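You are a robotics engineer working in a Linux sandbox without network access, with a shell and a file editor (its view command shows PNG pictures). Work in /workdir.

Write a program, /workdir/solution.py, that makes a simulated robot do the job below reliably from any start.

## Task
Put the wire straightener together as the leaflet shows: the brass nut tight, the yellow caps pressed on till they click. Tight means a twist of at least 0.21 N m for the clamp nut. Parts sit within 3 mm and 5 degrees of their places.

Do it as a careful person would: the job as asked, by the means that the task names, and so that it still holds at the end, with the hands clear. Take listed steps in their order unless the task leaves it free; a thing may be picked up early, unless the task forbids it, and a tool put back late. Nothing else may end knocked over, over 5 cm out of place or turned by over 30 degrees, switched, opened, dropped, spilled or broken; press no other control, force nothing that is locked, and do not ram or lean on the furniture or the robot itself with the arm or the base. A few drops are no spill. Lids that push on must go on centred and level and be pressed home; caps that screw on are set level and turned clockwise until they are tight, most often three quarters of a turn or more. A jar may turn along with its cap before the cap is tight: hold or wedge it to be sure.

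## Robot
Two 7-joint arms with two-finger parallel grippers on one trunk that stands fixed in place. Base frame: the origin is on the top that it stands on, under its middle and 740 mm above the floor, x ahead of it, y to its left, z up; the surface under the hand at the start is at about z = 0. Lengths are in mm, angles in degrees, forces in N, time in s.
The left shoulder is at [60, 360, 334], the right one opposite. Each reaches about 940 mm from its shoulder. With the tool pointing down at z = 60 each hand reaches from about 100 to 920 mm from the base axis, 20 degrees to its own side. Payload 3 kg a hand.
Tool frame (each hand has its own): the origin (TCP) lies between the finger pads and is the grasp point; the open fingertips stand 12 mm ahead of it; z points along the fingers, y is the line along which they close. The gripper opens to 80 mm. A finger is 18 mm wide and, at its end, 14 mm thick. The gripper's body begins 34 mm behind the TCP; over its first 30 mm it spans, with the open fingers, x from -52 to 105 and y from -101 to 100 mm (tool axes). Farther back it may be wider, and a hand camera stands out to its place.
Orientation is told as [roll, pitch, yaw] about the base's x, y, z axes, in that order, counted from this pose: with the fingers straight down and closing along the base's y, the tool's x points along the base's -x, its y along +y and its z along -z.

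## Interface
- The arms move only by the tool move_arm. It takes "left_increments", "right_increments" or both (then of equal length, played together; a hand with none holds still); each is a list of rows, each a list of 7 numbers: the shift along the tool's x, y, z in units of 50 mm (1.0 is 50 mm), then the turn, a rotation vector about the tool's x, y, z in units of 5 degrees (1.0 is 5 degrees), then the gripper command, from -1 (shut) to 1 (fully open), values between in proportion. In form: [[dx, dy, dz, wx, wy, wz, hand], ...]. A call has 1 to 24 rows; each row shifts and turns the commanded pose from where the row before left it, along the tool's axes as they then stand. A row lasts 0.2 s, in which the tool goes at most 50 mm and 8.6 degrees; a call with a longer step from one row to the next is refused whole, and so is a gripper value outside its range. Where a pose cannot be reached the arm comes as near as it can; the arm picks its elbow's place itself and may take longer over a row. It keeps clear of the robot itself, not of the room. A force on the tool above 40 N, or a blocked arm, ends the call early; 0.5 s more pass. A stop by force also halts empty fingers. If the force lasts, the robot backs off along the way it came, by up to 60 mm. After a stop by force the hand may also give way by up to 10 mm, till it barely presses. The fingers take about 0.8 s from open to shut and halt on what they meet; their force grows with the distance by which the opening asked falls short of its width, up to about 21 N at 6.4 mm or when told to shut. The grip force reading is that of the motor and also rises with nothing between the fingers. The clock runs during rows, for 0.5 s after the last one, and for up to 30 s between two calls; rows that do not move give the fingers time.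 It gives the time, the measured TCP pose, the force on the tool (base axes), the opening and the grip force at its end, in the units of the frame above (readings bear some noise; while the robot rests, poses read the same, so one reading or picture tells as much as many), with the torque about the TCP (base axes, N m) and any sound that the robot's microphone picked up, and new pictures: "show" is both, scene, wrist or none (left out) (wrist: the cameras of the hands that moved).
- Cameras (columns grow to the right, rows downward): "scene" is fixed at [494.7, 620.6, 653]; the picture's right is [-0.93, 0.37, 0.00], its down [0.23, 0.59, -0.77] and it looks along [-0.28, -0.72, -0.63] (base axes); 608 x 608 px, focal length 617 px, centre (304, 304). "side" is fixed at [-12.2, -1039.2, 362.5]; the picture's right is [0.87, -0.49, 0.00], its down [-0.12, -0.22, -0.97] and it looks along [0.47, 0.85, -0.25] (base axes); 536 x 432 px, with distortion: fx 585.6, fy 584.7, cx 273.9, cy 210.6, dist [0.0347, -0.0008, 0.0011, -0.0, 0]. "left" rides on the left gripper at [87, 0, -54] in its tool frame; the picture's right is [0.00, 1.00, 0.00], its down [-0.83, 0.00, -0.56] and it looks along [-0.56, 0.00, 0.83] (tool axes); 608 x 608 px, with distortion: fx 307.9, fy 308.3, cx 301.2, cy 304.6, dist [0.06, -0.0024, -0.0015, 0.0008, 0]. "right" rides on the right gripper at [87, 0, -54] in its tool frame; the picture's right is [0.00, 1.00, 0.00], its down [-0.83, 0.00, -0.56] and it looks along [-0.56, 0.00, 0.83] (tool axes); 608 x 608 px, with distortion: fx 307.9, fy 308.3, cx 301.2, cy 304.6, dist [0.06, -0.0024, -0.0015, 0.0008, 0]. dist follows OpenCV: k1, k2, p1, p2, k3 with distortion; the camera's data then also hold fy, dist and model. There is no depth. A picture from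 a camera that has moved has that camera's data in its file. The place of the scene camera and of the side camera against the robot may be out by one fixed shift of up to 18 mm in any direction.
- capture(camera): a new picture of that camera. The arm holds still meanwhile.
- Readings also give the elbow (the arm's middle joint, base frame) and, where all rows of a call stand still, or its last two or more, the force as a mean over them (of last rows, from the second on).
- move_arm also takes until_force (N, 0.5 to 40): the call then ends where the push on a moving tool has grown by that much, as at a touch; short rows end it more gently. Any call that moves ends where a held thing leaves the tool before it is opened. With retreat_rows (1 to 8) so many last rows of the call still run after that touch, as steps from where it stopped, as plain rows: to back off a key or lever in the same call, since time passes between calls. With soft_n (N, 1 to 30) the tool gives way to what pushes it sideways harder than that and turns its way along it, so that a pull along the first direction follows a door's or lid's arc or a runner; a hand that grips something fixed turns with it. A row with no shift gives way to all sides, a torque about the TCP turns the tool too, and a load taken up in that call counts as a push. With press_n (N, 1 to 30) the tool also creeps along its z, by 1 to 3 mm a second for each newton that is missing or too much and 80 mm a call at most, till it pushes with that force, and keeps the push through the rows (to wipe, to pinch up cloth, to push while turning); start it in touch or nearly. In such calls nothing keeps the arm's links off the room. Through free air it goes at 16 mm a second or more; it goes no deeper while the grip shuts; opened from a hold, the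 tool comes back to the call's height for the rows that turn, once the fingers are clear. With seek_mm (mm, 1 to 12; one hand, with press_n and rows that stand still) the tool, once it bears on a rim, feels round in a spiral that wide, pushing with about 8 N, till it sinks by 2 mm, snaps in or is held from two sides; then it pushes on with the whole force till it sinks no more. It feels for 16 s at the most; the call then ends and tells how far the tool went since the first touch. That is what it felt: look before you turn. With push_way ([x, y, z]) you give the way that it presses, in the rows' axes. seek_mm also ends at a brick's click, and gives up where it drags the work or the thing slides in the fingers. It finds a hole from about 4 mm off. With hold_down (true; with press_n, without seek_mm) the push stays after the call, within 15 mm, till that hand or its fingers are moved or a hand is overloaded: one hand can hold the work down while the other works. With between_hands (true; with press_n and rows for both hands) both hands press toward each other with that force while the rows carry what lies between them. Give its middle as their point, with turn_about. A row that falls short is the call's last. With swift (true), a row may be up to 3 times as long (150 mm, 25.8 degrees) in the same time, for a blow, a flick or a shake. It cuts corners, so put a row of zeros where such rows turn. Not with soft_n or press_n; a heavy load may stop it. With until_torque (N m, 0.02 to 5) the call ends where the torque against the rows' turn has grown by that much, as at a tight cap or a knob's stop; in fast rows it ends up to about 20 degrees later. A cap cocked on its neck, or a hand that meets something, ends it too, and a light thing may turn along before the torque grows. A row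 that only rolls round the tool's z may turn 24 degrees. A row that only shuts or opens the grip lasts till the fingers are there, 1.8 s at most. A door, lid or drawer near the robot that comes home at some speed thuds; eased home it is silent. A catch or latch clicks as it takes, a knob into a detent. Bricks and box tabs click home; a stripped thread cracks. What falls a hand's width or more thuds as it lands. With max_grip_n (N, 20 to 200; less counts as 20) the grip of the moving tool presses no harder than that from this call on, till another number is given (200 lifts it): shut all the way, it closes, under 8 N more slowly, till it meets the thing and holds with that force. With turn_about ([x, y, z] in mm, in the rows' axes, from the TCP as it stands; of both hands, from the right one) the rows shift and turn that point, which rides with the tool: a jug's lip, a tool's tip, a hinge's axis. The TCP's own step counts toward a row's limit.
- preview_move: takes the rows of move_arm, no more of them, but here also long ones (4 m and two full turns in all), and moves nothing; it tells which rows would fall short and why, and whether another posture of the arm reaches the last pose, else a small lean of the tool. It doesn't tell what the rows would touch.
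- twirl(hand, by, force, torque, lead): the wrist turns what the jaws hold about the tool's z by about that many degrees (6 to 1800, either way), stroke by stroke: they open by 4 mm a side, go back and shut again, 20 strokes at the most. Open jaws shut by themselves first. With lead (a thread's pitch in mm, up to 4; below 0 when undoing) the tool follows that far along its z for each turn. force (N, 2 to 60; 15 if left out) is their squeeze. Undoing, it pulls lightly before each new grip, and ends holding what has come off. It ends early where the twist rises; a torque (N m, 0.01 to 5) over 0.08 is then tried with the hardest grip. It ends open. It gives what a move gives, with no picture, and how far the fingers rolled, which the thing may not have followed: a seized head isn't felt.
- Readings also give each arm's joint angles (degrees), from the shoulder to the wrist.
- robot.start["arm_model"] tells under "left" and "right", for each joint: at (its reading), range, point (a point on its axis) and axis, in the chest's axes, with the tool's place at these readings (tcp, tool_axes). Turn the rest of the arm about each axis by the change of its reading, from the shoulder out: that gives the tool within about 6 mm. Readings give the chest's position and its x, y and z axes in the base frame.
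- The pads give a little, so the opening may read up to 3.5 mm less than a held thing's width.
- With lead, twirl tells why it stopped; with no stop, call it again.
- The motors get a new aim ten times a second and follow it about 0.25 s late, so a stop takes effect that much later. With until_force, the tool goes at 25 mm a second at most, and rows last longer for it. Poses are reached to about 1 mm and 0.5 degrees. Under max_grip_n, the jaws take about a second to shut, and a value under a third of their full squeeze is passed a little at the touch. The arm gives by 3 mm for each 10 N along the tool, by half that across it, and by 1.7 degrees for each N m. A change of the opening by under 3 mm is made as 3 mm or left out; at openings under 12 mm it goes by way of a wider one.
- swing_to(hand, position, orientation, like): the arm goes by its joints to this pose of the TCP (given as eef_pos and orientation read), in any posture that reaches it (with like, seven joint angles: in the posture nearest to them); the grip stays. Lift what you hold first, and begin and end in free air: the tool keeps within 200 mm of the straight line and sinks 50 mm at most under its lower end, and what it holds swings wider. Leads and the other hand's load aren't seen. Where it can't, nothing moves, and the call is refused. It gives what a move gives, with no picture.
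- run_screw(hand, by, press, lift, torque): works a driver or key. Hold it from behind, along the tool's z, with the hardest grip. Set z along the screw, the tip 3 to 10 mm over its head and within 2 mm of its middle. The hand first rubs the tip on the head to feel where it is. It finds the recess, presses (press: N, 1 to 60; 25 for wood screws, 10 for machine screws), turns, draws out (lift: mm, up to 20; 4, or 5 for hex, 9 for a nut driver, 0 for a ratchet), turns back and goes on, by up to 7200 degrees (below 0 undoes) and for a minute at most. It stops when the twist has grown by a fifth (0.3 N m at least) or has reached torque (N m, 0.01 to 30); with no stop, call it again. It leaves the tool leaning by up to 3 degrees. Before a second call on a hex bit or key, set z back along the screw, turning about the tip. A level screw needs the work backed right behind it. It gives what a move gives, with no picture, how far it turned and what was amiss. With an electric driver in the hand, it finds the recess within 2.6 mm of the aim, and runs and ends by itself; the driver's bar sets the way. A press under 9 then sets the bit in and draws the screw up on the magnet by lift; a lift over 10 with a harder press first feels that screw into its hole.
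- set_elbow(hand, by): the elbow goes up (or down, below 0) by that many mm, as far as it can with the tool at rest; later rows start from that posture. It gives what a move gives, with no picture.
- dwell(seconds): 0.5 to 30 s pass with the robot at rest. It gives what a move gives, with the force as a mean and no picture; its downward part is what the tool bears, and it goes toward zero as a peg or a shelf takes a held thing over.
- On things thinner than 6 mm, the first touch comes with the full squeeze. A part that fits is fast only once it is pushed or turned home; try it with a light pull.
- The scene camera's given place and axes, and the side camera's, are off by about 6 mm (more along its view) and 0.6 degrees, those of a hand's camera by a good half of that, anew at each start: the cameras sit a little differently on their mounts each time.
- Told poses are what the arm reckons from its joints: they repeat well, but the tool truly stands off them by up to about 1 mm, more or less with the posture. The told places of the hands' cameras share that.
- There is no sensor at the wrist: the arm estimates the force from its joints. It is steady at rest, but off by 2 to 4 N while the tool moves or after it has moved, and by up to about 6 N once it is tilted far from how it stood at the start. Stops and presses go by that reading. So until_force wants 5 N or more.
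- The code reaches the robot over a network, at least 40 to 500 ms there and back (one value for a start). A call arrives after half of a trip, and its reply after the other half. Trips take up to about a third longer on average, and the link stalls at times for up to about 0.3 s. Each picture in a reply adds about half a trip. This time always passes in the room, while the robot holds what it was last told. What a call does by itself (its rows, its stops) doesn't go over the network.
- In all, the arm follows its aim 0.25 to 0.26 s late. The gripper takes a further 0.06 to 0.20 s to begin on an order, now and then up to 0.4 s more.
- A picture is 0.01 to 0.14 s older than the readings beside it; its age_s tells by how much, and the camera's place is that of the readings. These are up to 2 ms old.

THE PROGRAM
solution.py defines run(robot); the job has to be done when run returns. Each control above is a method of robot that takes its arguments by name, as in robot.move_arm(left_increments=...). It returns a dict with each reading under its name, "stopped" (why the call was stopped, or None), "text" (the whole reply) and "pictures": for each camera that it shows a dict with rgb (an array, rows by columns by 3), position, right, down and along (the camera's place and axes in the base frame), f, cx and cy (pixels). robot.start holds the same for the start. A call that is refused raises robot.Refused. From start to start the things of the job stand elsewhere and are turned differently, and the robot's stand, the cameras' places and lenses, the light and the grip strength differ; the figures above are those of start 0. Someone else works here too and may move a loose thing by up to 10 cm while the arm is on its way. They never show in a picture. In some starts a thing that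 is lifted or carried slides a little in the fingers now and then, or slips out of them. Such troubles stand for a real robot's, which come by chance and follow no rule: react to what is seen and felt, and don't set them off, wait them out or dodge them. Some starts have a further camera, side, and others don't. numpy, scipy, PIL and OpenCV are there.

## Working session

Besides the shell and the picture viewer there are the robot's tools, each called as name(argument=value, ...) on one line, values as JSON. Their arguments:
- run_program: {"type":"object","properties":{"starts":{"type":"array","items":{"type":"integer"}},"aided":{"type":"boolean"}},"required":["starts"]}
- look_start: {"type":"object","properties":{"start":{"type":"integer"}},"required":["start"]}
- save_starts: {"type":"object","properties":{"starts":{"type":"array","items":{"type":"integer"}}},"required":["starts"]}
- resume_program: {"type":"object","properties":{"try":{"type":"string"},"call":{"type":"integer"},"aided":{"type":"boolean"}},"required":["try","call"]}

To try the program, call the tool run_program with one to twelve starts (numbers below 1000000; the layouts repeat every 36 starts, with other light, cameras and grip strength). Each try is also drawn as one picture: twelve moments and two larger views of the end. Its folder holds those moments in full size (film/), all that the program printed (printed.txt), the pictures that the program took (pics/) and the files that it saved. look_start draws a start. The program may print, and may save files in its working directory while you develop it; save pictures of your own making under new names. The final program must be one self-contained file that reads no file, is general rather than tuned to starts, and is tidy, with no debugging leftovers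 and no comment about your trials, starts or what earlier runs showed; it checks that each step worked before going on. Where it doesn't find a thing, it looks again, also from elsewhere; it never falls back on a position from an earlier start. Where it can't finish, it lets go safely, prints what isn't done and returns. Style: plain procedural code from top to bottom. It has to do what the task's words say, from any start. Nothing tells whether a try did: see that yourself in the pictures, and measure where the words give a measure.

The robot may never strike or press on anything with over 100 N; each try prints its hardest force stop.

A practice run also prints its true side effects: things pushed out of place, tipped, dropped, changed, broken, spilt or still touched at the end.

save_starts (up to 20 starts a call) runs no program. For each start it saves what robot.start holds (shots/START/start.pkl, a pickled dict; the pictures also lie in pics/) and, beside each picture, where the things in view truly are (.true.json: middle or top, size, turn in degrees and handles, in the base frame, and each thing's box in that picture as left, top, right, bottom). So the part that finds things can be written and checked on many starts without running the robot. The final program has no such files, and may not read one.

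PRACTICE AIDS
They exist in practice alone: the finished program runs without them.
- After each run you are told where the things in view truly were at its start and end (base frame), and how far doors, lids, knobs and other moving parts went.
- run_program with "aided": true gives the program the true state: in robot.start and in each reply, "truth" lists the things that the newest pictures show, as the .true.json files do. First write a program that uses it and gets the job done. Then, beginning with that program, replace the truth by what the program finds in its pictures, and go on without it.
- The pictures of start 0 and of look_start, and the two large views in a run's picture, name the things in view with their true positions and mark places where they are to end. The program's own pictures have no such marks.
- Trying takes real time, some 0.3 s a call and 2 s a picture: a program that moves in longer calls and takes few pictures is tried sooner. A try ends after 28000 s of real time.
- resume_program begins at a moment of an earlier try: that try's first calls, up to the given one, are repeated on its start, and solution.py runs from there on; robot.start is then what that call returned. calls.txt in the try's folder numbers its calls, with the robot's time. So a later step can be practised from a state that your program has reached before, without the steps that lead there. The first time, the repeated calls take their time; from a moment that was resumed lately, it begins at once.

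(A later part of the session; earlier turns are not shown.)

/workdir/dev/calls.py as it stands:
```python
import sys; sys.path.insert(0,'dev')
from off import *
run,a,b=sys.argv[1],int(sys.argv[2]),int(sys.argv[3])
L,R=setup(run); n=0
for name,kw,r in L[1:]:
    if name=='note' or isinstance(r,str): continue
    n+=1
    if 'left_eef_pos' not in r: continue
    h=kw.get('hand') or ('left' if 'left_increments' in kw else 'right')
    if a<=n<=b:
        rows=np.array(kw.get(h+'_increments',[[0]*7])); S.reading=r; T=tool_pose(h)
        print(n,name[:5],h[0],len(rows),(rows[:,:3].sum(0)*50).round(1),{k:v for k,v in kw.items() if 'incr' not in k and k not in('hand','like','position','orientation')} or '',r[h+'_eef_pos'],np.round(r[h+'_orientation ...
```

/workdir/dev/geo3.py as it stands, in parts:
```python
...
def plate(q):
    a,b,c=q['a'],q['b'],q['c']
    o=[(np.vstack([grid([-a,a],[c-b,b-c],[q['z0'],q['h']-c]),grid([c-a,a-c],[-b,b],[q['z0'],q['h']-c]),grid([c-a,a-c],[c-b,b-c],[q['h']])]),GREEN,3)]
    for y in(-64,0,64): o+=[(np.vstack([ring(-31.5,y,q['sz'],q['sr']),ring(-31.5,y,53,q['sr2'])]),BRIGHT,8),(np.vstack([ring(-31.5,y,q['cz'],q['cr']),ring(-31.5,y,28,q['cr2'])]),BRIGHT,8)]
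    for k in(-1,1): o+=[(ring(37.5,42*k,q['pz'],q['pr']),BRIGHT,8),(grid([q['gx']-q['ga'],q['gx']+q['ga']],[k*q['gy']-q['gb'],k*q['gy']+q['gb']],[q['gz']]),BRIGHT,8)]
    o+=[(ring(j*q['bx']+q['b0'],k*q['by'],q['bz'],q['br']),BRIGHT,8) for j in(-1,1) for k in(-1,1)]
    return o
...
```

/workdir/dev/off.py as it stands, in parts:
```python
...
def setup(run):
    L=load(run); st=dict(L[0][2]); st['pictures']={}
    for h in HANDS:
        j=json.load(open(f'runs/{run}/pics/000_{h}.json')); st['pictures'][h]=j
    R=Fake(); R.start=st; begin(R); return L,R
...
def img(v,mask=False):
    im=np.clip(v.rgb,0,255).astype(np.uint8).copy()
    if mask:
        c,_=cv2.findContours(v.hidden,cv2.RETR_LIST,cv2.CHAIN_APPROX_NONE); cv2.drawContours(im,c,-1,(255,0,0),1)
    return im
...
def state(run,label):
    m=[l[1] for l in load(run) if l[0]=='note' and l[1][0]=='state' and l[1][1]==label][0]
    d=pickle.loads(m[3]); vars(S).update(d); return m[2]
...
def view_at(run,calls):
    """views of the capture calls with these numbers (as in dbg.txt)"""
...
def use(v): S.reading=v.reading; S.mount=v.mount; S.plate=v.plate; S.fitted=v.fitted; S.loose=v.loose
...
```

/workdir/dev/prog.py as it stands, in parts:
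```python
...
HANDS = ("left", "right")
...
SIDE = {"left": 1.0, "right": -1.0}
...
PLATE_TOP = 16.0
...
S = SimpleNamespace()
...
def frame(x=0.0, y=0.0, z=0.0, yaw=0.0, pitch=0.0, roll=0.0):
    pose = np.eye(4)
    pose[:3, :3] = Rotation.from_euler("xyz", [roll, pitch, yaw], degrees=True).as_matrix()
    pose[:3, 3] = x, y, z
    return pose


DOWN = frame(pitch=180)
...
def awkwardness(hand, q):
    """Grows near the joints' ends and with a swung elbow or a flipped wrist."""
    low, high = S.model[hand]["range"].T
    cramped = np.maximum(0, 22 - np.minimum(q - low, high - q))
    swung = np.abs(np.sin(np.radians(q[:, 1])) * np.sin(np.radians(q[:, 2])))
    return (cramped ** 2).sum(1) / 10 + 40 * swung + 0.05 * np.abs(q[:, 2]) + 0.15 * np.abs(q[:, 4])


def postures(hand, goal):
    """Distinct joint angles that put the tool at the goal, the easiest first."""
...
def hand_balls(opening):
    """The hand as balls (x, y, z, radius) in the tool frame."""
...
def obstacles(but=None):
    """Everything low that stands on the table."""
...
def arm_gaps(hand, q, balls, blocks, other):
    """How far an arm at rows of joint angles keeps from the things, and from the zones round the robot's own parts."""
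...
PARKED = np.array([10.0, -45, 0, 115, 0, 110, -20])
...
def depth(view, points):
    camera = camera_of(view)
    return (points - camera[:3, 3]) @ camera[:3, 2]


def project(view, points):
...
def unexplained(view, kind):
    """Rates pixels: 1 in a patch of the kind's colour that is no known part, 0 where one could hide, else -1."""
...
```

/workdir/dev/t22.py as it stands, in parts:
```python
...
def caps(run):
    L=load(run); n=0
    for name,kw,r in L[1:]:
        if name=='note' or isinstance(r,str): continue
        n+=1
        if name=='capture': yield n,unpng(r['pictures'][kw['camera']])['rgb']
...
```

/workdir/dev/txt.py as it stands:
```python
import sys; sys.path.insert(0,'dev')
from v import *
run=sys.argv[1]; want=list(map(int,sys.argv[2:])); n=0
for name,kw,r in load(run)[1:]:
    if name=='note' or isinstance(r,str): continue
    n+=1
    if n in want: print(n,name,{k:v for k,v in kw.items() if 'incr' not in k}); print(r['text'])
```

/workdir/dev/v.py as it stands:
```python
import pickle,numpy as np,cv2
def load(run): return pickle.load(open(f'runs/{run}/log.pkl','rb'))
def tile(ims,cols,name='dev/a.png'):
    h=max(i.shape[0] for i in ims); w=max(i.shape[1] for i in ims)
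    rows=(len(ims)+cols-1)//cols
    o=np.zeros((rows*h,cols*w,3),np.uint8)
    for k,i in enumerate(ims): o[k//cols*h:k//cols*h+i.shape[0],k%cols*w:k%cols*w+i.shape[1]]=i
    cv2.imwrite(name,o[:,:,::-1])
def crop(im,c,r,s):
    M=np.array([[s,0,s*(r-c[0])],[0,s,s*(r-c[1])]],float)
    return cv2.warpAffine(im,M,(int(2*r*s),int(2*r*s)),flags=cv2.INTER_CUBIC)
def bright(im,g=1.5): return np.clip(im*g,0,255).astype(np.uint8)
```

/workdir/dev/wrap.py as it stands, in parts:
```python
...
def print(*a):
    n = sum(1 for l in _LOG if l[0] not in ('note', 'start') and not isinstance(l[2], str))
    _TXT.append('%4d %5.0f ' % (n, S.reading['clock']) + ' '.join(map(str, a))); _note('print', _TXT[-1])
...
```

```bash
cd /workdir && for s in 42 43 44 48 49 50; do echo "== $s"; grep -E "DROP|LOST|stray|suspect|found|no plan|no room|fell short|not as|Not done|barred|passed its" runs/033_start$s/dbg.txt | cut -c1-125 | head -30; done
```

```text
== 42
  76   102    refused swing_to it found no way there; nothing moved
  77   107    refused swing_to it found no way there; nothing moved
  78   111     way barred False [ -49.   32.   84.  164.  -66.   40. -199.]
  78   111    refused swing_to it found no way there; nothing moved
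  79   113       ! stopped in row 3 (left hand): the force on the tool passed its limit at 46 N (the readings are from after 
  79   113     way barred False [ -39.   34.   73.  165.  -78.   35. -202.]
  79   113    refused swing_to it found no way there; nothing moved
  80   116     way barred False [ -33.   24.   69.  165.  -63.   34. -202.]
  80   116    refused swing_to it found no way there; nothing moved
  81   120     way barred False [ -35.   18.   74.  165.  -53.   29. -205.]
 112   170   LOST slide [ 280. -336.  105.] 0.0
 128   193     found slide (0, 0) [ 265. -337.    0.] 172 0.98
 148   224   DROP slide 56 108
 151   228   LOST slide [328. 207. 106.] 0.0
 165   245     found slide (0, 0) [389. 207.   0.] 27 0.53
 183   276   LOST slide [277. 100. 106.] 0.0
 225   335     suspect slide [283.  94.  31.] 894
 249   369     stray slide [289.  95.  14.] [ 82.5 120.  137.5] 33869
 259   389     not as thought cap (0, 0)
 290   434     found cap (0, 0) [437.  55.   0.] 0 0.89
 290   434     suspect slide [283.  94.  31.] 876
 314   468     stray slide [289.  94.  15.] [ 82.5 120.  137.5] 32929
 355   530     found guide (0, 0) [400.  78.   0.] 56 0.85
 355   530     suspect slide [283.  94.  31.] 888
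 385   572     stray slide [289.  94.  15.] [ 82.5 120.  137.5] 32759
 420   624     found guide (0, 0) [399.  77.   0.] 83 0.89
 420   624     suspect slide [284.  93.  31.] 829
 450   666     stray slide [289.  94.  14.] [ 82.5 120.  137.5] 32872
 490   726     found guide (0, 0) [399.  77.   0.] 57 0.85
 490   726     suspect slide [283.  94.  31.] 884
== 43
 233   494   DROP roller -42 -43
 236   498   LOST roller [280.   8.  92.] 0.0
 323   628     found roller (0, 0) [439.  40.   0.] 0 0.97
 445   805     found roller (0, 90) [ 233. -140.    0.] -89 0.9
 447   812    refused swing_to it found no way there; nothing moved
 482   867     found cap (0, 0) [227.  45.   0.] 0 0.9
 502   896     found roller (0, 0) [ 220. -141.    0.] 0 0.92
 546   958   DROP cap 73 -47
 549   962   LOST cap [396.   3.  94.] 0.0
 560   974     found cap (0, 180) [458.   2.   0.] 0 0.93
 599  1032   DROP cap 82 165
 602  1036   LOST cap [404. 216.  94.] 0.0
 614  1049     found cap (0, 180) [419. 174.   0.] 0 0.88
 681  1147     not as thought cap (0, 0)
 691  1161     not as thought cap (0, 180)
 726  1218     found cap (0, 90) [ 316. -159.    0.] -32 0.9
 766  1282     found cap (0, 0) [ 321. -161.    0.] 0 0.94
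 785  1309   DROP cap -34 -17
 788  1313   LOST cap [289.  33.  95.] 0.0
 825  1359     suspect cap [291.  18.  26.] 30
 851  1393     stray cap [290.  18.  28.] [20. 20. 45.] 562
 851  1393   no plan
 851  1393   no plan
 853  1426 Not done: the cap could not be fitted; 4 parts are not in place.
== 44
 158   390   DROP roller -29 43
 161   394   LOST roller [294.  -7.  92.] 0.0
 201   455     suspect roller [289. -18.  28.] 52
 226   491     stray roller [291. -18.  29.] [27.5 27.5 47.5] 983
 272   579     found roller (0, 0) [440.   1.   0.] 0 0.95
 272   579     suspect roller [292. -18.  31.] 41
 295   614     stray roller [291. -17.  29.] [27.5 30.  45. ] 984
 361   733     found cap (0, 0) [201.  -1.   0.] 0 0.93
 361   733     suspect roller [290. -18.  30.] 45
 391   777     stray roller [291. -18.  29.] [30.  27.5 45. ] 991
 457   893     found cap (0, 0) [200.  -2.   0.] 0 0.93
 457   893     suspect roller [290. -18.  32.] 36
 487   937     stray roller [291. -17.  29.] [27.5 27.5 45. ] 989
 554  1051     found cap (0, 0) [199.   0.   0.] 0 0.94
 554  1051     suspect roller [290. -18.  32.] 36
 584  1095     stray roller [291. -18.  29.] [30.  27.5 45. ] 964
 649  1210     found cap (0, 0) [200.  -1.   0.] 0 0.94
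 649  1210     suspect roller [290. -18.  32.] 36
 679  1255     stray roller [291. -18.  29.] [27.5 27.5 45. ] 981
 717  1328     found cap (0, 0) [199.   0.   0.] 0 0.95
 779  1426   DROP roller 54 -3
 782  1430   LOST roller [376. -52.  92.] 0.0
 795  1446     found roller (0, 0) [ 490. -114.    0.] 0 0.96
 881  1592     found cap (0, 0) [440.  -1.   0.] 0 0.94
 881  1592   no plan
 881  1592   no plan
 886  1630 Not done: the roller could not be fitted; 8 parts are not in place.
== 48
  76   104    refused swing_to it found no way there; nothing moved
  77   109    refused swing_to it found no way there; nothing moved
  78   112     way barred False [ -48.   32.   84.  164.  -66.   40. -199.]
  78   112    refused swing_to it found no way there; nothing moved
  79   116    refused swing_to it found no way there; nothing moved
  81   123    refused swing_to it found no way there; nothing moved
  83   133    refused swing_to it found no way there; nothing moved
  85   140     way barred False [ -68.   51.  103.  163.  -76.   66. -191.]
 300   650     found roller (0, 0) [ 321. -120.    0.] 0 0.96
 368   760     found roller (0, 0) [ 320. -120.    0.] 0 0.96
 446   877   DROP cap 12 12
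 449   882   LOST cap [284. 111.  94.] 0.0
 487   933     suspect cap [272. 102.  39.] 36
 511   966     stray cap [272. 102.  41.] [22.5 15.  50. ] 667
 511   966   no plan
 511   966   no plan
 514  1002 Not done: the cap could not be fitted; 5 parts are not in place.
== 49
  76   116    refused swing_to it found no way there; nothing moved
  77   122    refused swing_to it found no way there; nothing moved
  78   125     way barred False [ -49.   33.   84.  164.  -66.   41. -198.]
  78   125    refused swing_to it found no way there; nothing moved
  79   130    refused swing_to it found no way there; nothing moved
  81   137    refused swing_to it found no way there; nothing moved
  83   146    refused swing_to it found no way there; nothing moved
  85   154     way barred False [ -70.   34.   96.  164.  -75.   49. -194.]
 215   532    refused swing_to it found no way there; nothing moved
 219   542     not as thought roller (0, 0)
 232   561     found roller (0, 0) [392. 365.   0.] 0 0.98
 294   688     found roller (0, 0) [380. -78.   0.] 0 0.94
 352   795     found roller (0, 0) [381. -78.   0.] 0 0.94
 405   889   LOST cap [413.  86.  78.] 0.0
 416   903     found cap (0, 0) [411.  83.   0.] 0 0.93
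 427   927   DROP cap 37 -146
 430   931   LOST cap [309. -46.  94.] 0.0
 468   989     suspect cap [ 306. -228.   18.] 8
 497  1036     stray cap [ 307. -237.    8.] [17.5 20.  62.5] 616
 497  1036   plan cap stray left 253 [ 307. -237.    0.] lean 0 w 18 42 z 14 [400. -60.]
 525  1089     found cap (0, 90) [402. -60.   0.] -122 0.93
 553  1138       ! stopped in row 2 (right hand): the force on the tool passed its limit at 40 N (the readings are from after
 596  1209   DROP cap 52 -161
 599  1214   LOST cap [324. -62.  94.] 0.0
 618  1242     found cap (0, 0) [326. -79.   0.] 0 0.95
 649  1293       ! stopped in row 4 (left hand): the force on the tool passed its limit at 42 N (the readings are from after 
 686  1355     found cap (0, 0) [401.   1.   0.] 0 0.93
 729  1428   LOST guide [368. 170. 107.] 0.0
 739  1441     found guide (0, 0) [358. 174.   0.] -2 0.47
== 50
 101   174   DROP slide -38 91
 104   180   LOST slide [285. 140. 105.] 0.0
 114   197       ! stopped (left hand): the force on the tool passed its limit at 69 N (the readings are from after the stop)
 114   197     way barred False [-48.  14.  95. 164. -29.  69. -68.]
 141   244     suspect slide [280. 216.  40.] 150
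 169   296     stray slide [247. 224.   9.] [105.  115.  127.5] 30182
 169   296     suspect roller [439. 208.  19.] 44
 248   441     found roller (0, 0) [591. 284.   0.] 0 0.97
 248   441     suspect guide [438. -19.  20.] 33
 278   500     not as thought slide (0, 0)
 315   568     suspect slide [249. 223.  26.] 722
 339   611     stray slide [248. 223.   4.] [117.5 115.  140. ] 32936
 339   611     suspect roller [578. 284.  20.] 15
 428   781     found guide (0, 0) [200. -19.   0.] 29 0.88
 428   781     suspect slide [247. 211.  22.] 491
 453   824     stray slide [249. 224.   3.] [115. 115. 145.] 32832
 510   934     found roller (0, 0) [ 320. -160.    0.] 0 0.97
 510   934     suspect slide [257. 204.  15.] 2
 537   981     stray slide [248. 224.  -1.] [115.  117.5 135. ] 31892
 537   981   no plan
 537   981   no plan
 540   990 Not done: the slide could not be fitted; 14 parts are not in place.
```

```bash
cd /workdir && python3 dev/calls.py 033_start42 72 86 | cut -c1-200; python3 dev/txt.py 033_start42 79 | cut -c1-330 | grep -v "^right\|^chest"; python3 dev/calls.py 033_start50 105 118 | cut -c1-200;  python3 dev/txt.py 033_start50 113 114 | cut -c1-330| grep -v "^chest"; python3 - <<'E'
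import pickle
L=pickle.load(open('/workdir/runs/033_start42/log.pkl','rb')); print(L[0][2]['arm_model']['left']['range'])
E
```

```text
72 swing l 1 [0 0 0]  [303.0, 158.9, 161.3] [-23  -7   9] F [-0.4, 0.4, 0.7] w 80.0 
73 swing l 1 [0 0 0]  [322.8, 159.4, 146.1] [-20 -11  17] F [0.6, 0.4, 1.5] w 80.0 
74 swing l 1 [0 0 0]  [332.1, 164.1, 123.1] [-16 -13  26] F [-0.5, -0.2, -0.5] w 80.0 
75 swing l 1 [0 0 0]  [332.7, 167.6, 100.3] [-14 -14  34] F [1.2, 0.7, 0.8] w 80.0 
76 swing l 1 [0 0 0]  [329.4, 167.5, 88.1] [-12 -14  42] F [1.4, 0.9, 0.5] w 80.0 
77 move_ l 21 [ 1.1 -2.9 -3. ]  [329.7, 164.2, 91.3] [-12 -14  51] F [1.4, 0.6, 0.5] w 80.0 
78 move_ l 22 [81.9 54.2 -4.9]  [284.0, 150.6, 63.7] [ -3 -10  58] F [23.9, 13.6, -15.0] w 77.5 
79 move_ l 19 [61.3 37.   5. ]  [282.0, 151.3, 62.8] [ -2 -10  57] F [1.4, 3.6, -0.9] w 75.2  after the stop); the commanded pose is now the measured one
80 move_ l 14 [28.2 43.5 13.8]  [259.4, 156.1, 48.0] [  4 -10  59] F [2.3, 0.2, 1.9] w 80.0 
81 move_ l 16 [ 25.4  10.  -15.2]  [259.4, 156.2, 48.0] [  4 -10  59] F [2.4, 0.2, 2.0] w 80.0 
82 swing l 1 [0 0 0]  [241.8, 91.0, 64.0] [  6 -11  59] F [1.4, 1.5, -0.1] w 80.0 
83 swing l 1 [0 0 0]  [221.0, 21.5, 121.2] [ 5 -9 60] F [0.8, 0.7, -0.4] w 80.0 
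84 swing l 1 [0 0 0]  [246.7, 56.7, 151.3] [ 3 -3 70] F [0.8, -0.1, -0.3] w 80.0 
85 swing l 1 [0 0 0]  [272.1, 100.4, 175.9] [ 0  0 80] F [1.1, 1.2, 0.9] w 80.0 
79 move_arm {}
clock: 113.3
left_eef_pos: [282.0, 151.3, 62.8]
left_orientation: [-1.6, -10.0, 57.1]
left_wrist_force: [1.4, 3.6, -0.9]
left_torque: [-0.02, 0.05, -0.13]
left_gripper_width: 75.2
left_grip_force: 0.5
left_joint angles: [-14.4, 6.5, 49.6, 165.9, -61.0, 17.2, -208.4]
left_elbow: [161.9, 321.0, 641.9]
left hand out of reach, approached as far as the arm can: row 2 (row 2: the arm would meet the robot's body; short by 3.0 mm and 1.0 degrees)
left joints allow a turn about the tool's z of: [0.0, -330.0]
head pan, tilt: [7.9, 64.7]
stops so far: 1, the hardest at 46 N
stopped in row 3 (left hand): the force on the tool passed its limit at 46 N (the readings are from after the stop); the commanded pose is now the measured one
105 move_ l 2 [0. 0. 0.]  [285.2, 140.5, 105.4] [0 0 0] F [0.3, -1.5, -1.7] w 16.9 
106 move_ l 2 [ -0.  -0. -30.]  [285.1, 140.5, 135.9] [0 0 0] F [0.7, 0.5, -1.2] w 16.9 
107 move_ l 2 [0. 0. 0.]  [285.1, 140.3, 135.7] [0 0 0] F [0.7, 0.5, -1.1] w 59.6 
109 swing l 1 [0 0 0]  [254.6, 140.2, 250.4] [0 0 0] F [0.9, -0.5, -0.1] w 59.6 
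111 swing l 1 [0 0 0]  [269.5, 209.1, 183.7] [ 21  13 -27] F [1.3, -0.9, 0.2] w 59.6 
112 swing l 1 [0 0 0]  [248.2, 262.3, 131.2] [ 12  42 -60] F [0.2, -0.7, 0.4] w 59.6 
113 swing l 1 [0 0 0]  [212.6, 274.4, 102.7] [ -34   41 -118] F [-1.0, 0.0, 0.8] w 59.6 
114 swing l 1 [0 0 0]  [201.2, 264.6, 98.2] [ -44   28 -136] F [0.6, -0.2, 0.7] w 59.6  after the stop); the commanded pose is now the measured one
115 swing l 1 [0 0 0]  [192.4, 231.6, 98.9] [ -45    0 -160] F [0.3, -0.4, 0.0] w 59.6 
116 swing l 1 [0 0 0]  [195.3, 193.0, 112.5] [-31 -20 173] F [-0.6, -0.1, 0.5] w 59.6 
117 swing l 1 [0 0 0]  [210.6, 154.7, 142.3] [ -9 -25 137] F [0.8, -0.6, 0.3] w 59.6 
118 swing l 1 [0 0 0]  [239.9, 124.5, 188.2] [  3 -13 106] F [0.7, -0.5, -0.1] w 59.6 
113 swing_to {'hand': 'left', 'position': [212.46501321483186, 274.5110938362121, 102.36233917767493], 'orientation': [-34.19184812681312, 41.48227469950074, -118.29195914616767], 'like': [-23.89557223343813, 0.23805092182379184, 71.4497174090596, 165.27172751568185, -21.600641482686523, 65.26747871416832, -38.969680059419886]}
clock: 195.4
left_eef_pos: [212.6, 274.4, 102.7]
left_orientation: [-34.4, 41.3, -118.3]
left_wrist_force: [-1.0, 0.0, 0.8]
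left_torque: [-0.02, -0.12, -0.03]
left_gripper_width: 59.6
left_grip_force: 0.1
left_joint angles: [-16.6, 0.2, 64.0, 165.2, -21.4, 65.3, -39.3]
left_elbow: [116.9, 300.2, 650.0]
right_eef_pos: [312.4, -315.1, 617.4]
right_orientation: [-0.1, 0.1, 30.0]
right_wrist_force: [-0.4, 1.1, 0.3]
right_torque: [-0.11, 0.0, 0.14]
right_gripper_width: 80.1
right_grip_force: 0.0
right_joint angles: [9.9, -44.8, 0.1, 115.0, -0.1, 109.9, -20.0]
right_elbow: [-102.0, -387.9, 616.0]
114 swing_to {'hand': 'left', 'position': [198.22422465298536, 244.8175682690018, 106.42594718679851], 'orientation': [-46.59184629941726, 11.841903109503516, -150.07709830142812], 'like': [-47.8607629779175, 14.250734562431724, 95.09962321207946, 163.9956366875758, -28.93418864358203, 69.42330495222443, -68.05957341255984]}
clock: 196.9
left_eef_pos: [201.2, 264.6, 98.2]
left_orientation: [-44.2, 28.5, -135.5]
left_wrist_force: [0.6, -0.2, 0.7]
left_torque: [-0.1, -0.03, -0.09]
left_gripper_width: 59.6
left_grip_force: 0.0
left_joint angles: [-34.9, 6.8, 82.3, 164.9, -25.3, 66.7, -51.9]
left_elbow: [146.9, 321.0, 646.0]
right_eef_pos: [312.4, -315.1, 617.3]
right_orientation: [-0.1, 0.1, 30.0]
right_wrist_force: [-2.6, 0.7, -1.2]
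right_torque: [-0.11, -0.2, 0.13]
right_gripper_width: 80.1
right_grip_force: 0.1
right_joint angles: [9.9, -44.8, 0.1, 115.0, -0.1, 109.9, -20.0]
right_elbow: [-102.0, -387.9, 616.0]
stops so far: 1, the hardest at 69 N
stopped (left hand): the force on the tool passed its limit at 69 N (the readings are from after the stop); the commanded pose is now the measured one
[[-164.0, 164.0], [-99.0, 99.0], [-164.0, 164.0], [6.0, 174.0], [-164.0, 164.0], [-33.0, 179.0], [-209.0, 119.0]]
```

```bash
cd /workdir && python3 - <<'E'
import pickle,glob
seen=0
for f in sorted(glob.glob('runs/0[01]*/log.pkl')):
    try: L=pickle.load(open(f,'rb'))
    except Exception as e: continue
    k=0
    for l in L:
        if l[0]=='preview_move' and not isinstance(l[2],str):
            t=l[2]['text']; key=('short' in t)
            if k<3 and seen<8: print(f,{a:b for a,b in l[2].items() if a not in('pictures',)}); k+=1; seen+=1
E
grep -l preview runs/*/solution.py | head; grep -h "refused swing" runs/02[459]*/dbg.txt runs/033*/dbg.txt | wc -l; grep -c "barred" runs/02[459]*/dbg.txt | grep -v ":0"
```

```text
runs/003_start0/solution.py
runs/004_start0/solution.py
runs/007_start0/solution.py
runs/010_start0/solution.py
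runs/011_start0/solution.py
runs/023_start1/solution.py
148
runs/024_start11/dbg.txt:2
runs/024_start2/dbg.txt:9
runs/024_start3/dbg.txt:2
runs/024_start4/dbg.txt:13
runs/024_start6/dbg.txt:19
runs/024_start7/dbg.txt:17
runs/024_start9/dbg.txt:2
runs/025_start12/dbg.txt:2
runs/025_start13/dbg.txt:2
runs/025_start21/dbg.txt:2
```

```bash
cd /workdir && grep -n preview runs/00[347]_start0/solution.py runs/01[01]_start0/solution.py runs/023_start1/solution.py | cut -c1-260; head -c 1500 runs/003_start0/printed.txt; echo; head -c 1200 runs/023_start1/printed.txt; grep -c "refused swing" runs/02[59]*/dbg.txt runs/033*/dbg.txt | grep -v ":0"
```

```text
runs/003_start0/solution.py:47:    print(robot.preview_move(left_increments=[[0,0,0,0,0,36,1]]))
runs/004_start0/solution.py:47:    print(robot.preview_move(left_increments=[[0,0,0,0,0,36,1]]))
runs/007_start0/solution.py:51:                try: t=robot.preview_move(left_increments=rows)['text']
runs/010_start0/solution.py:59:    S.log.append((tag,az,z,yaw,robot.preview_move(right_increments=rows)['text']))
runs/011_start0/solution.py:60:    S.log.append((tag,az,lean,yaw,robot.preview_move(right_increments=rows)['text']))
runs/023_start1/solution.py:1299:        pv=robot.preview_move(left_increments=[[*(st[:3]/50).tolist(),*(st[3:]/5).tolist(),1.0]])
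['Refused', 'start']
go right [ 400 -484  300] -> [399.0, -484.5, 299.8] [0.0, -0.3, 0.0] F [-0.7, -0.2, -0.2] w 80.1 t 1.1
go left [400 -44 380] -> [399.7, -43.6, 380.1] [0.0, -0.1, 0.0] F [-0.6, -0.4, -0.3] w 80.1 t 2.7
go left [ 440 -140  250] -> [439.6, -140.1, 250.2] [-0.1, -24.8, 0.0] F [-2.1, 2.0, 1.1] w 80.1 t 4.2
taken
{'stopped': None, 'taken': '', 'truth': [{'name': 'roller slide', 'centre': [430.0, -232.0, 19.0], 'size': [112.0, 58.0, 37.0], 'yaw': 74.0, 'tilt': 0, 'foot_top_z': [0.0, 37.0]}, {'name': 'grooved roller', 'centre': [537.0, 161.0, 8.0], 'size': [40.0, 40.0, 16.0], 'yaw': 81.0, 'tilt': 0, 'foot_top_z': [0.0, 16.0]}, {'name': 'grooved roller', 'centre': [331.0, 87.0, 8.0], 'size': [40.0, 40.0, 16.0], 'yaw': 162.0, 'tilt': 0, 'foot_top_z': [0.0, 16.0]}, {'name': 'grooved roller', 'centre': [193.0, 83.0, 8.0], 'size': [40.0, 40.0, 16.0], 'yaw': 0.0, 'tilt': 0, 'foot_top_z': [0.0, 16.0]}, {'name': 'grooved roller', 'centre': [422.0, -111.0, 8.0], 'size': [40.0, 40.0, 16.0], 'yaw': -137.0, 'tilt': 0, 'foot_top_z': [0.0, 16.0]}, {'name': 'grooved roller', 'centre': [100.0, 224.0, 8.0], 'size': [40.0, 40.0, 16.0], 'yaw': 165.0, 'tilt': 0, 'foot_top_z': [0.0, 16.0]}, {'name': 'wire guide', 'centre': [473.0, 61.0, 17.0], 'size': [16.0, 28.0, 34.0], 'yaw': 113.0, 'tilt': 0, 'foot_top_z': [0.0, 34.0]}, {'name': 'wire guide', 'centre': [416.0, 129.0, 17.0], 'size': [16.0, 28.0, 34.0], 'yaw': -56.0, 'tilt': 0, 'foot_top_z': [0.0, 34.0]}, {'name': 'clamp nut', 'cent
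   0   170 [ 312.3 -315.9  617.1] [[60.0, -360.0, 334.0], [60.0, -360.0, 334.0], [-160.0, -398.0, 558.0], [-102.0, -388.0, 616.0], [226.0, -331.0, 824.0], [226.0, -331.0, 824.0], [313.0, -316.0, 717.0]]
   4   177 327 -333 743 [69. 50.  0. 76.  0. 54.  9.] 81 True every row is in reach
   6   179 285 -386 779 [73. 59. -0. 59.  0. 62. 13.] 53 True every row is in reach
   7   179    refused swing_to it found no way there; nothing moved
   7   179    refused swing_to it found no way there; nothing moved
   7   179    refused swing_to it found no way there; nothing moved
   7   179 270 -400 788 [75. 62. -0. 53.  0. 65. 15.] 49 False every row is in reach
   8   179    refused swing_to it found no way there; nothing moved
   8   179    refused swing_to it found no way there; nothing moved
   8   179    refused swing_to it found no way there; nothing moved
   8   179 258 -408 793 [76. 64. -0. 50.  0. 66. 16.] 26 False every row is in reach
   9   179    refused swing_to it found no way there; nothing moved
   9   179    refused swing_to it found no way there; nothing moved
   9   179    refused swing_to it found no way there; nothing moved
   9   179 240 -390 771 [77. 57.  0. 63.  0. 60runs/025_start12/dbg.txt:11
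runs/025_start13/dbg.txt:4
runs/025_start17/dbg.txt:1
runs/025_start18/dbg.txt:2
runs/025_start19/dbg.txt:3
runs/025_start21/dbg.txt:2
runs/025_start22/dbg.txt:1
runs/029_start26/dbg.txt:1
runs/029_start27/dbg.txt:1
runs/029_start30/dbg.txt:2
runs/029_start31/dbg.txt:1
runs/029_start32/dbg.txt:1
runs/029_start34/dbg.txt:1
runs/029_start35/dbg.txt:1
runs/033_start39/dbg.txt:3
runs/033_start41/dbg.txt:1
runs/033_start42/dbg.txt:5
runs/033_start43/dbg.txt:1
runs/033_start48/dbg.txt:6
runs/033_start49/dbg.txt:7
```

```bash
cd /workdir && export OMP_NUM_THREADS=1 && cat > dev/t23.py <<'E'
from off import *
run='033_start42'
L,R=setup(run); state(run,'step0'); S.loose=[]
for P in [(272.5,100),(322.5,50),(322.5,-150),(322.5,-50)]:
  S.plate=frame(*P)
  for hand in HANDS:
    side=SIDE[hand]; print(P,hand)
    for yaw, tilt in ((-80, 25), (-80, 0), (0, 0), (0, -25), (80, 0), (80, 25)):
        o=[]
        for height, aside in ((160, 0), (220, 0), (220, -70), (300, -70)):
            middle = frame(*S.plate[:3, 3]) @ frame(0, side * aside, PLATE_TOP, roll=side * tilt)
            goal=middle @ frame(z=height, yaw=side * yaw) @ DOWN
            qs=[q for q in postures(hand,goal)[:3] if (arm_gaps(hand,q,hand_balls(80),obstacles(),PARKED)>=[10,0]).all()]
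            o.append('%3.0f%s'%(awkwardness(hand,qs[0][None])[0],str(qs[0].round().astype(int)) if not o or o[-1]=='-' else '') if qs else '-')
        print('  ',yaw,tilt,*o)
E
python3 dev/t23.py; python3 - <<'E'
import pickle
L=pickle.load(open('/workdir/runs/033_start42/log.pkl','rb')); n=0
for name,kw,r in L[1:]:
    if name=='note': continue
    if not isinstance(r,str): n+=1
    if 62<n<80 and name=='swing_to': print(n,[round(x) for x in kw['like']],r[:20] if isinstance(r,str) else [round(x) for x in r['left_joint angles']])
    if 62<n<80 and name=='capture': print(n,'capture')
E
```

```text
(272.5, 100) left
   -80 25   2[ 62   2   0 142 -14  59  -9]   2   2   1
   -80 0  22[ 51 -20   0 167   0  33 -29]  14   1   0
   0 0  22[ 51 -20   0 167   0  33  51]  14   1   0
   0 -25  78[  94  -10  -80  158 -140  -23 -204] -  69[  73  -11  -45  150 -150  -29 -177]  73
   80 0  53[ -68   48  108  162  -59   55 -188]  49  36  38
   80 25  35[ -24   36   86  139  -46   76 -183]  34  30  32
(272.5, 100) right
   -80 25   1[ 71  29   0 102  -8  73  -5]   1   1   2
   -80 0   0[ 65   7   0 136   0  37 -15]   0   0   0
   0 0   0[ 65   7   0 136   0  37  65]   0   0   0
   0 -25  11[ 69  -1  -2 154  68  10   2]  16   6   5
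   80 0  39[  10   12   55  135  -16   39 -203]  38  26  37
   80 25  23[  39   35   38  100  -27   78 -193]  25  29  39
(322.5, 50) left
   -80 25   2[ 60  12   0 129 -14  62 -12]   2   2   1
   -80 0   1[ 50  -8   0 155   0  33 -30]   0   0   0
   0 0   1[ 50  -8   0 155   0  33  50]   0   0   0
   0 -25  34[ 41 -15   4 167  64  21 -15]  48  23  24
   80 0  41[ -53   42   98  150  -56   54 -191]  43  40  40
   80 25  33[   6   20   55  127  -30   68 -199]  35  33  36
(322.5, 50) right
   -80 25   2[ 65  25   0 109 -11  70  -9]   2   2   2
   -80 0   0[ 57   4   0 140   0  36 -23]   0   0   0
   0 0   0[ 57   4   0 140   0  36  57]   0   0   0
   0 -25  11[ 60  -3  -4 156  65  15  -5]  17   7   7
   80 0  38[ -27   41   84  135  -54   54 -186]  39  37  37
   80 25  29[  28   32   41  107  -30   76 -196]  32  33  40
(322.5, -150) left
   -80 25   2[69 40 -1 83 -9 81 -9]   2 - -
   -80 0   0[ 63  16   0 122   0  42 -17]   0   0   0
   0 0   0[ 63  16   0 122   0  42  63]   0   0   0
   0 -25  10[ 69   8  -6 142  59  14   7]   7   6   4
   80 0  35[  16   24   49  121  -26   46 -200]  36  33  38
   80 25  31[  42   46   36   81  -32   87 -196]  35 - -
(322.5, -150) right
   -80 25   3[ 53   0  -1 145 -18  57 -15]   2   2   2
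   -80 0  22[ 39 -20   0 167   0  33 -41]  14   1   0
   0 0  22[ 39 -20   0 167   0  33  39]  14   1   0
   0 -25  94[ -68   12   72  151 -150  -27 -204] -  65[-12 -45  44 170  69  58 -20]  42
   80 0  55[ 30 -20  10 167   6  33 114]  43  38  38
   80 25  36[ -37   33   89  142  -48   74 -191]  37  35  35
(322.5, -50) left
   -80 25   2[ 65  25   0 109 -11  70  -9]   2   2   2
   -80 0   0[ 57   4   0 140   0  36 -23]   0   0   0
   0 0   0[ 57   4   0 140   0  36  57]   0   0   0
   0 -25  11[ 60  -3  -4 156  65  15  -5]  17   7   7
   80 0  38[ -27   41   84  136  -54   54 -186]  39  37  37
   80 25  29[  28   32   41  107  -30   76 -197]  32  33  40
(322.5, -50) right
   -80 25   2[ 60  12   0 129 -14  62 -12]   2   2   1
   -80 0   1[ 50  -8   0 155   0  33 -30]   0   0   0
   0 0   1[ 50  -8   0 155   0  33  50]   0   0   0
   0 -25  34[ 41 -15   4 167  64  21 -15]  48  23  24
   80 0  41[ -53   42   98  150  -56   54 -191]  43  40  40
   80 25  33[   6   20   55  127  -30   68 -199]  35  33  36
63 [61, -18, -18, 165, -32, 21, -5] [59, -18, -16, 165, -30, 21, -7]
64 [65, -17, -27, 164, -47, 15, -34] [63, -17, -25, 164, -45, 14, -35]
65 [70, -16, -36, 163, -63, 8, -62] [68, -16, -34, 164, -61, 8, -64]
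66 [75, -15, -45, 162, -78, 2, -90] [72, -14, -42, 162, -76, 2, -92]
67 [79, -14, -53, 161, -94, -4, -119] [76, -12, -50, 161, -95, -6, -116]
68 [84, -12, -62, 160, -109, -10, -147] [88, -14, -66, 160, -110, -9, -147]
69 [89, -11, -71, 159, -124, -16, -175] [88, -12, -71, 160, -124, -16, -176]
70 [93, -10, -80, 158, -140, -23, -204] [94, -12, -80, 158, -142, -22, -202]
71 capture
72 [69, -9, -52, 159, -133, -15, -201] [77, -9, -58, 157, -141, -15, -192]
73 [43, -6, -24, 160, -124, -9, -201] [48, -5, -28, 159, -129, -9, -195]
74 [17, -3, 4, 161, -115, -2, -200] [18, -3, 3, 161, -115, -2, -200]
75 [-9, 0, 32, 162, -105, 4, -200] [18, 0, 5, 162, -107, 4, -199]
76 [-34, 3, 60, 163, -96, 11, -199] [-31, 3, 56, 163, -96, 11, -200]
76 [-60, 6, 88, 164, -87, 17, -199] REFUSED it found no 
77 [-49, 32, 84, 164, -66, 40, -199] REFUSED it found no 
78 [-39, 34, 73, 165, -78, 35, -202] REFUSED it found no 
79 [-33, 24, 69, 165, -63, 34, -202] REFUSED it found no 
```

```bash
cd /workdir && export OMP_NUM_THREADS=1 && sed -n '/^ 371 /,/^ 462 /p' runs/033_start41/dbg.txt | cut -c1-170; sed -n '/^ 53[0-9] /,/^ 56[0-9] /p;/^ 63[0-9] /,/^ 66[0-9] /p' runs/033_start49/dbg.txt | cut -c1-150 | grep -E "seen|pushed|snap|rest"; grep -B4 "not as thought guide" runs/033_start38/dbg.txt | cut -c1-150; python3 dev/txt.py 033_start41 410 | grep -E "reach|stopped|joint angles|eef|orient" | cut -c1-300
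cat > dev/t24.py <<'E'
from off import *
run='033_start38'
L=load(run); n=0; caps=[]
for name,kw,r in L[1:]:
    if name=='note' or isinstance(r,str): continue
    n+=1
    if name=='capture' and (620<n<628 or 732<n<792): caps.append(n)
print(caps)
V=view_at(run,caps); ims=[]
for v in V:
    use(v); P=np.array([264,386,17.]) if len(ims)<2 else np.array([335,85,30.]); c=project(v,P); d=depth(v,P)
    r=(40 if len(ims)<2 else 100)*308/d
    im=bright(img(v),1.4); u=unexplained(v,'guide'); cs,_=cv2.findContours((u>0).astype(np.uint8),cv2.RETR_LIST,cv2.CHAIN_APPROX_NONE)
    if len(ims)>=2: cv2.drawContours(im,cs,-1,(255,0,255),1)
    ims.append(crop(im,c,r,150/r)[:298,:298])
tile(ims,5)
E
python3 dev/t24.py
```

```text
 371   793     looked round 2 {}
 371   793     found roller (0, 90) [241. 104.   0.] -82 0.93
 371   793   plan roller (0, 0) right 38 [200.   0.   0.] lean 0 w 40 64 z 14 
 377   804     relocate roller (0, 0) 0.94 [ 0.5 -0.6  0.   0. ]
 379   808     relocate roller (0, 0) 0.96 [-0.4  0.1  0.2  0. ]
 381   812     grip 39.4 30.7
 390   825     in hand 0.71 [-0.  -0.3  0.1  0.   0.   0. ] 39.4
 390   825     plate 0.61 [-1.6 -0.8 -0.3 -0.  -0.1 -0.1]
 392   827     plate 0.59 [-0.2  0.   0.2 -0.1 -0.2  0.2]
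 394   830       ! stopped in row 4 (right hand): the force on the tool changed by as much as was asked; the commanded pose now l []
 395   832     rest [ -0.1  -0.2 -12.1] [2.0, 0.5, 1.6]
 396   839       ! stopped in row 8 (right hand): it sank and bears again, or is held from two sides; the commanded pose is now t []
 396   839     seek [-0.3  0.2  0.4] [2.5, 0.7, 0.6]
 399   842     plate 0.61 [-0.5 -0.2  0.2 -0.  -0.2  0.2]
 399   842     seen roller 0.88 [ 0.5 -0.1  0.2]
 399   842   plan roller (0, 90) right 177 [241. 104.   0.] lean 0 w 16 40 z 24 [200.   0.]
 410   864       ! stopped in row 2 (right hand): the force on the tool changed by as much as was asked; the commanded pose now l []
 410   864     fell short [ 0.3 -0.4 16.3 -0.2  0.2 -0.1]
 411   866   plan roller (0, 90) right 185 [241. 104.   0.] lean 0 w 16 40 z 24 [200.   0.]
 422   887       ! stopped in row 2 (right hand): the force on the tool changed by as much as was asked; the commanded pose now l []
 422   887     fell short [-0.   0.4 16.3 -0.1 -0.  -0.3]
 423   888   plan roller (0, 90) right 210 [241. 104.   0.] lean 0 w 16 40 z 24 [200.   0.]
 429   901       ! stopped in row 2 (right hand): the force on the tool changed by as much as was asked; the commanded pose now l []
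 429   901     fell short [ 0.4  1.  15.8 -0.1 -0.1  0. ]
 430   903   plan roller (0, 90) right 202 [241. 104.   0.] lean 0 w 16 40 z 24 [200.   0.]
 435   913     not as thought roller (0, 0)
 436   915   plan roller (0, 0) right 88 [238. 100.   0.] lean 0 w 40 64 z 14 
 444   928     relocate roller (0, 0) 0.93 [ 1.5 -0.4  0.   0. ]
 446   931     relocate roller (0, 0) 0.93 [-0.3 -0.1  0.4  0. ]
 448   936     grip 39.8 30.8
 449   937       ! stopped in row 4 (right hand): the held thing left the tool; the commanded pose is now the measured one []
 450   939   LOST roller [238. 100.  91.] 0.0
 454   943     looked round 0 {}
 461   952     looked round 2 {}
 461   952     found roller (0, 0) [239. 107.   0.] 0 0.91
 461   952   plan roller (0, 0) right 96 [239. 107.   0.] lean 0 w 40 64 z 14 
 465   960     relocate roller (0, 0) 0.93 [ 0.3 -0.6  0.1  0. ]
 467   964     relocate roller (0, 0) 0.96 [-0.2 -0.2  0.4  0. ]
 469   968     grip 39.8 30.9
 473   973     in hand 0.81 [ 0.  -0.4  0.1 -0.   0.   0. ] 39.8
 473   973     plate 0.66 [ 0.7 -0.6  0.3  0.1 -0.   0.2]
 475   975     plate 0.6 [-0.  -0.6 -0.2  0.1 -0.2  0.2]
 478   980     rest [-0.1  0.2 -0.4] [1.3, -2.4, 6.8]
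 482   984     plate 0.65 [ 0.2 -0.4  0.2  0.1 -0.1  0.2]
 482   984     seen roller 0.9 [-0.   0.1 -0. ]
 482   984   plan roller (0, 0) right 250 [491.  74.   0.] lean 14 w 40 54 z 16 [205.  -3.]
 486   995     relocate roller (0, 0) 1.0 [ 0.5  0.2 -0.1  0. ]
 488   998     relocate roller (0, 0) 0.86 [0.  0.3 0.3 0. ]
 490  1002     grip 39.4 30.7
 497  1012     in hand 0.62 [-0.  -0.4  0.  -0.   0.  -0. ] 39.4
 499  1018       ! stopped in row 5 (right hand): the force on the tool changed by as much as was asked; the commanded pose now l []
 499  1018     put 0.6 -0.0
 502  1021     looked round 0 {}
 514  1039     looked round 2 {}
 514  1039     found roller (0, 0) [200.   0.   0.] 0 0.94
 514  1039   plan roller (0, 0) right 61 [200.   0.   0.] lean 0 w 40 64 z 14 
 519  1047     relocate roller (0, 0) 1.0 [ 0.1 -0.2  0.2  0. ]
 521  1051     relocate roller (0, 0) 0.98 [0.4 0.2 0.4 0. ]
 523  1056     grip 39.4 31.1
 530  1066     in hand 0.82 [-0.  -0.4 -0.4  0.   0.   0. ] 39.4
 530  1066     plate 0.57 [ 0.2 -0.5 -0.1  0.2  0.   0.1]
 532  1068     plate 0.55 [ 0.3 -0.7 -0.4  0.2 -0.   0.2]
 535  1073     rest [ 0.5  0.3 -0.9] [-0.6, -1.4, 7.2]
 539  1077     plate 0.57 [ 0.1 -0.6  0.1  0.1 -0.1  0.1]
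 539  1077     seen roller 0.9 [0.  0.2 0. ]
 539  1077   plan cap (0, 0) right 21 [410. -32.   0.] lean 0 w 22 46 z 16 
 542  1085     relocate cap (0, 0) 0.82 [-0.  -1.5  0.   0. ]
 544  1088     relocate cap (0, 0) 0.69 [-0.   0.3  0.1  0. ]
 546  1092     grip 21.1 31.1
 550  1097     in hand 0.81 [-0.  -0.3 -0.5 -0.   0.   0. ] 21.1
 550  1097     plate 0.67 [ 0.4 -0.1  0.7  0.1 -0.2 -0.1]
 552  1099     plate 0.62 [ 0.2 -0.1  0.2  0.   0.   0.2]
 555  1104     rest [-0.6  0.4 -6.8] [1.9, -2.1, 7.4]
 556  1106       ! stopped in row 8 (right hand): it sank and bears again, or is held from two sides; the commanded pose is now t []
 556  1106     seek [ 0.5 -0.  -1.4] [1.1, -0.4, 4.3]
 557  1108       !  ['heard: snap']
 557  1108     pressed [-3.5, -9.3, 28.8]
 561  1112     plate 0.55 [ 0.  -0.1 -0.4  0.1  0.   0.1]
 561  1112     seen cap 1.0 [-0.2 -0.3  0.3]
 561  1112   plan cap (0, 0) left 33 [ 318. -207.    0.] lean 0 w 22 46 z 16 
 570  1130     relocate cap (0, 0) 1.0 [0.8 0.  0.1 0. ]
 572  1133     relocate cap (0, 0) 1.0 [-0.5  0.4  0.2  0. ]
 574  1137     grip 21.1 30.9
 578  1143     in hand 1.0 [-0.   0.   0.2 -0.   0.  -0. ] 21.1
 578  1143     plate 0.59 [-0.1  0.1  0.3  0.  -0.1  0. ]
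 580  1145     plate 0.57 [ 0.  -0.2  0.3  0.  -0.1 -0.1]
 583  1149     rest [-0.2 -0.1 -2.3] [-1.5, 0.8, -0.4]
 584  1152       !  ['heard: snap']
 584  1152     pressed [-4.5, 10.2, 28.6]
 588  1156     plate 0.52 [ 0.1 -0.4  0.1  0.  -0.1  0. ]
 588  1156     seen cap 1.0 [-0.3  0.2  0.2]
 588  1156   plan cap (0, 0) left 44 [ 245. -307.    0.] lean 0 w 22 46 z 16 
 593  1168     relocate cap (0, 0) 1.0 [ 0.6 -1.   0.1  0. ]
 595  1171     relocate cap (0, 0) 1.0 [0.4 0.3 0.4 0. ]
 597  1175     grip 21.1 31.0
 602  1184   DROP cap 24 38
 605  1188   LOST cap [346.  87.  93.] 0.0
 637  1231     looked round 6 {'cap': 1}
 637  1231     suspect cap [354.  88.  39.] 40
 658  1260     looked round 4 {'cap': 1}
 658  1260     stray cap [353.  88.  40.] [20.  22.5 50. ] 775
 658  1260   no plan
 658  1260   no plan
 660  1292 Not done: the cap could not be fitted; 5 parts are not in place.
 551  1133     rest [ 0.2 -0.2 -0.6] [-1.1, -2.5, 8.2]
 552  1136       !  ['heard: snap']
 555  1139     seen cap 1.0 [ 0.  -0.3 -0.3]
 639  1277     rest [ 0.2 -0.5 -1.2] [-1.2, 5.4, 6.8]
 644  1283     seen cap 1.0 [-0.1  0.3  1. ]
 647  1289       ! stopped in row 8 (left hand): the force on the tool changed by as much as was asked; the commanded pose now li ['heard: snap']
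 649  1293     pushed cap 40 2.3 [-6.7, 6.3, 22.0]
 652  1296     seen cap 1.0 [-0.1  0.3  0.8]
 619  1028     plate 0.52 [ 0.4  1.8 -2.  -0.4 -0.4 -0.1]
 619  1028     seen guide 0.46 [ 0.1  0.1 -0.1]
 619  1028   plan guide (0, 0) left 210 [266. 378.   0.] lean 0 w 16 40 z 30 
 627  1041     relocate guide (0, 0) 0.07 [-0.  -0.5 -0.   0. ]
 627  1041     not as thought guide (0, 0)
left_eef_pos: [311.9, 315.7, 617.6]
left_orientation: [-0.2, 0.0, -29.9]
left_joint angles: [10.1, -44.9, -0.1, 115.0, 0.1, 110.0, -19.8]
right_eef_pos: [241.0, 104.2, 40.3]
right_orientation: [-0.2, -0.2, 8.3]
right_joint angles: [67.7, 25.2, 0.8, 136.1, -1.8, 18.8, 61.8]
stopped in row 2 (right hand): the force on the tool changed by as much as was asked; the commanded pose now lies on the row's line, as far along as the tool got
[627, 736, 738, 742, 749, 758, 762, 768, 771, 775, 782, 791]
```

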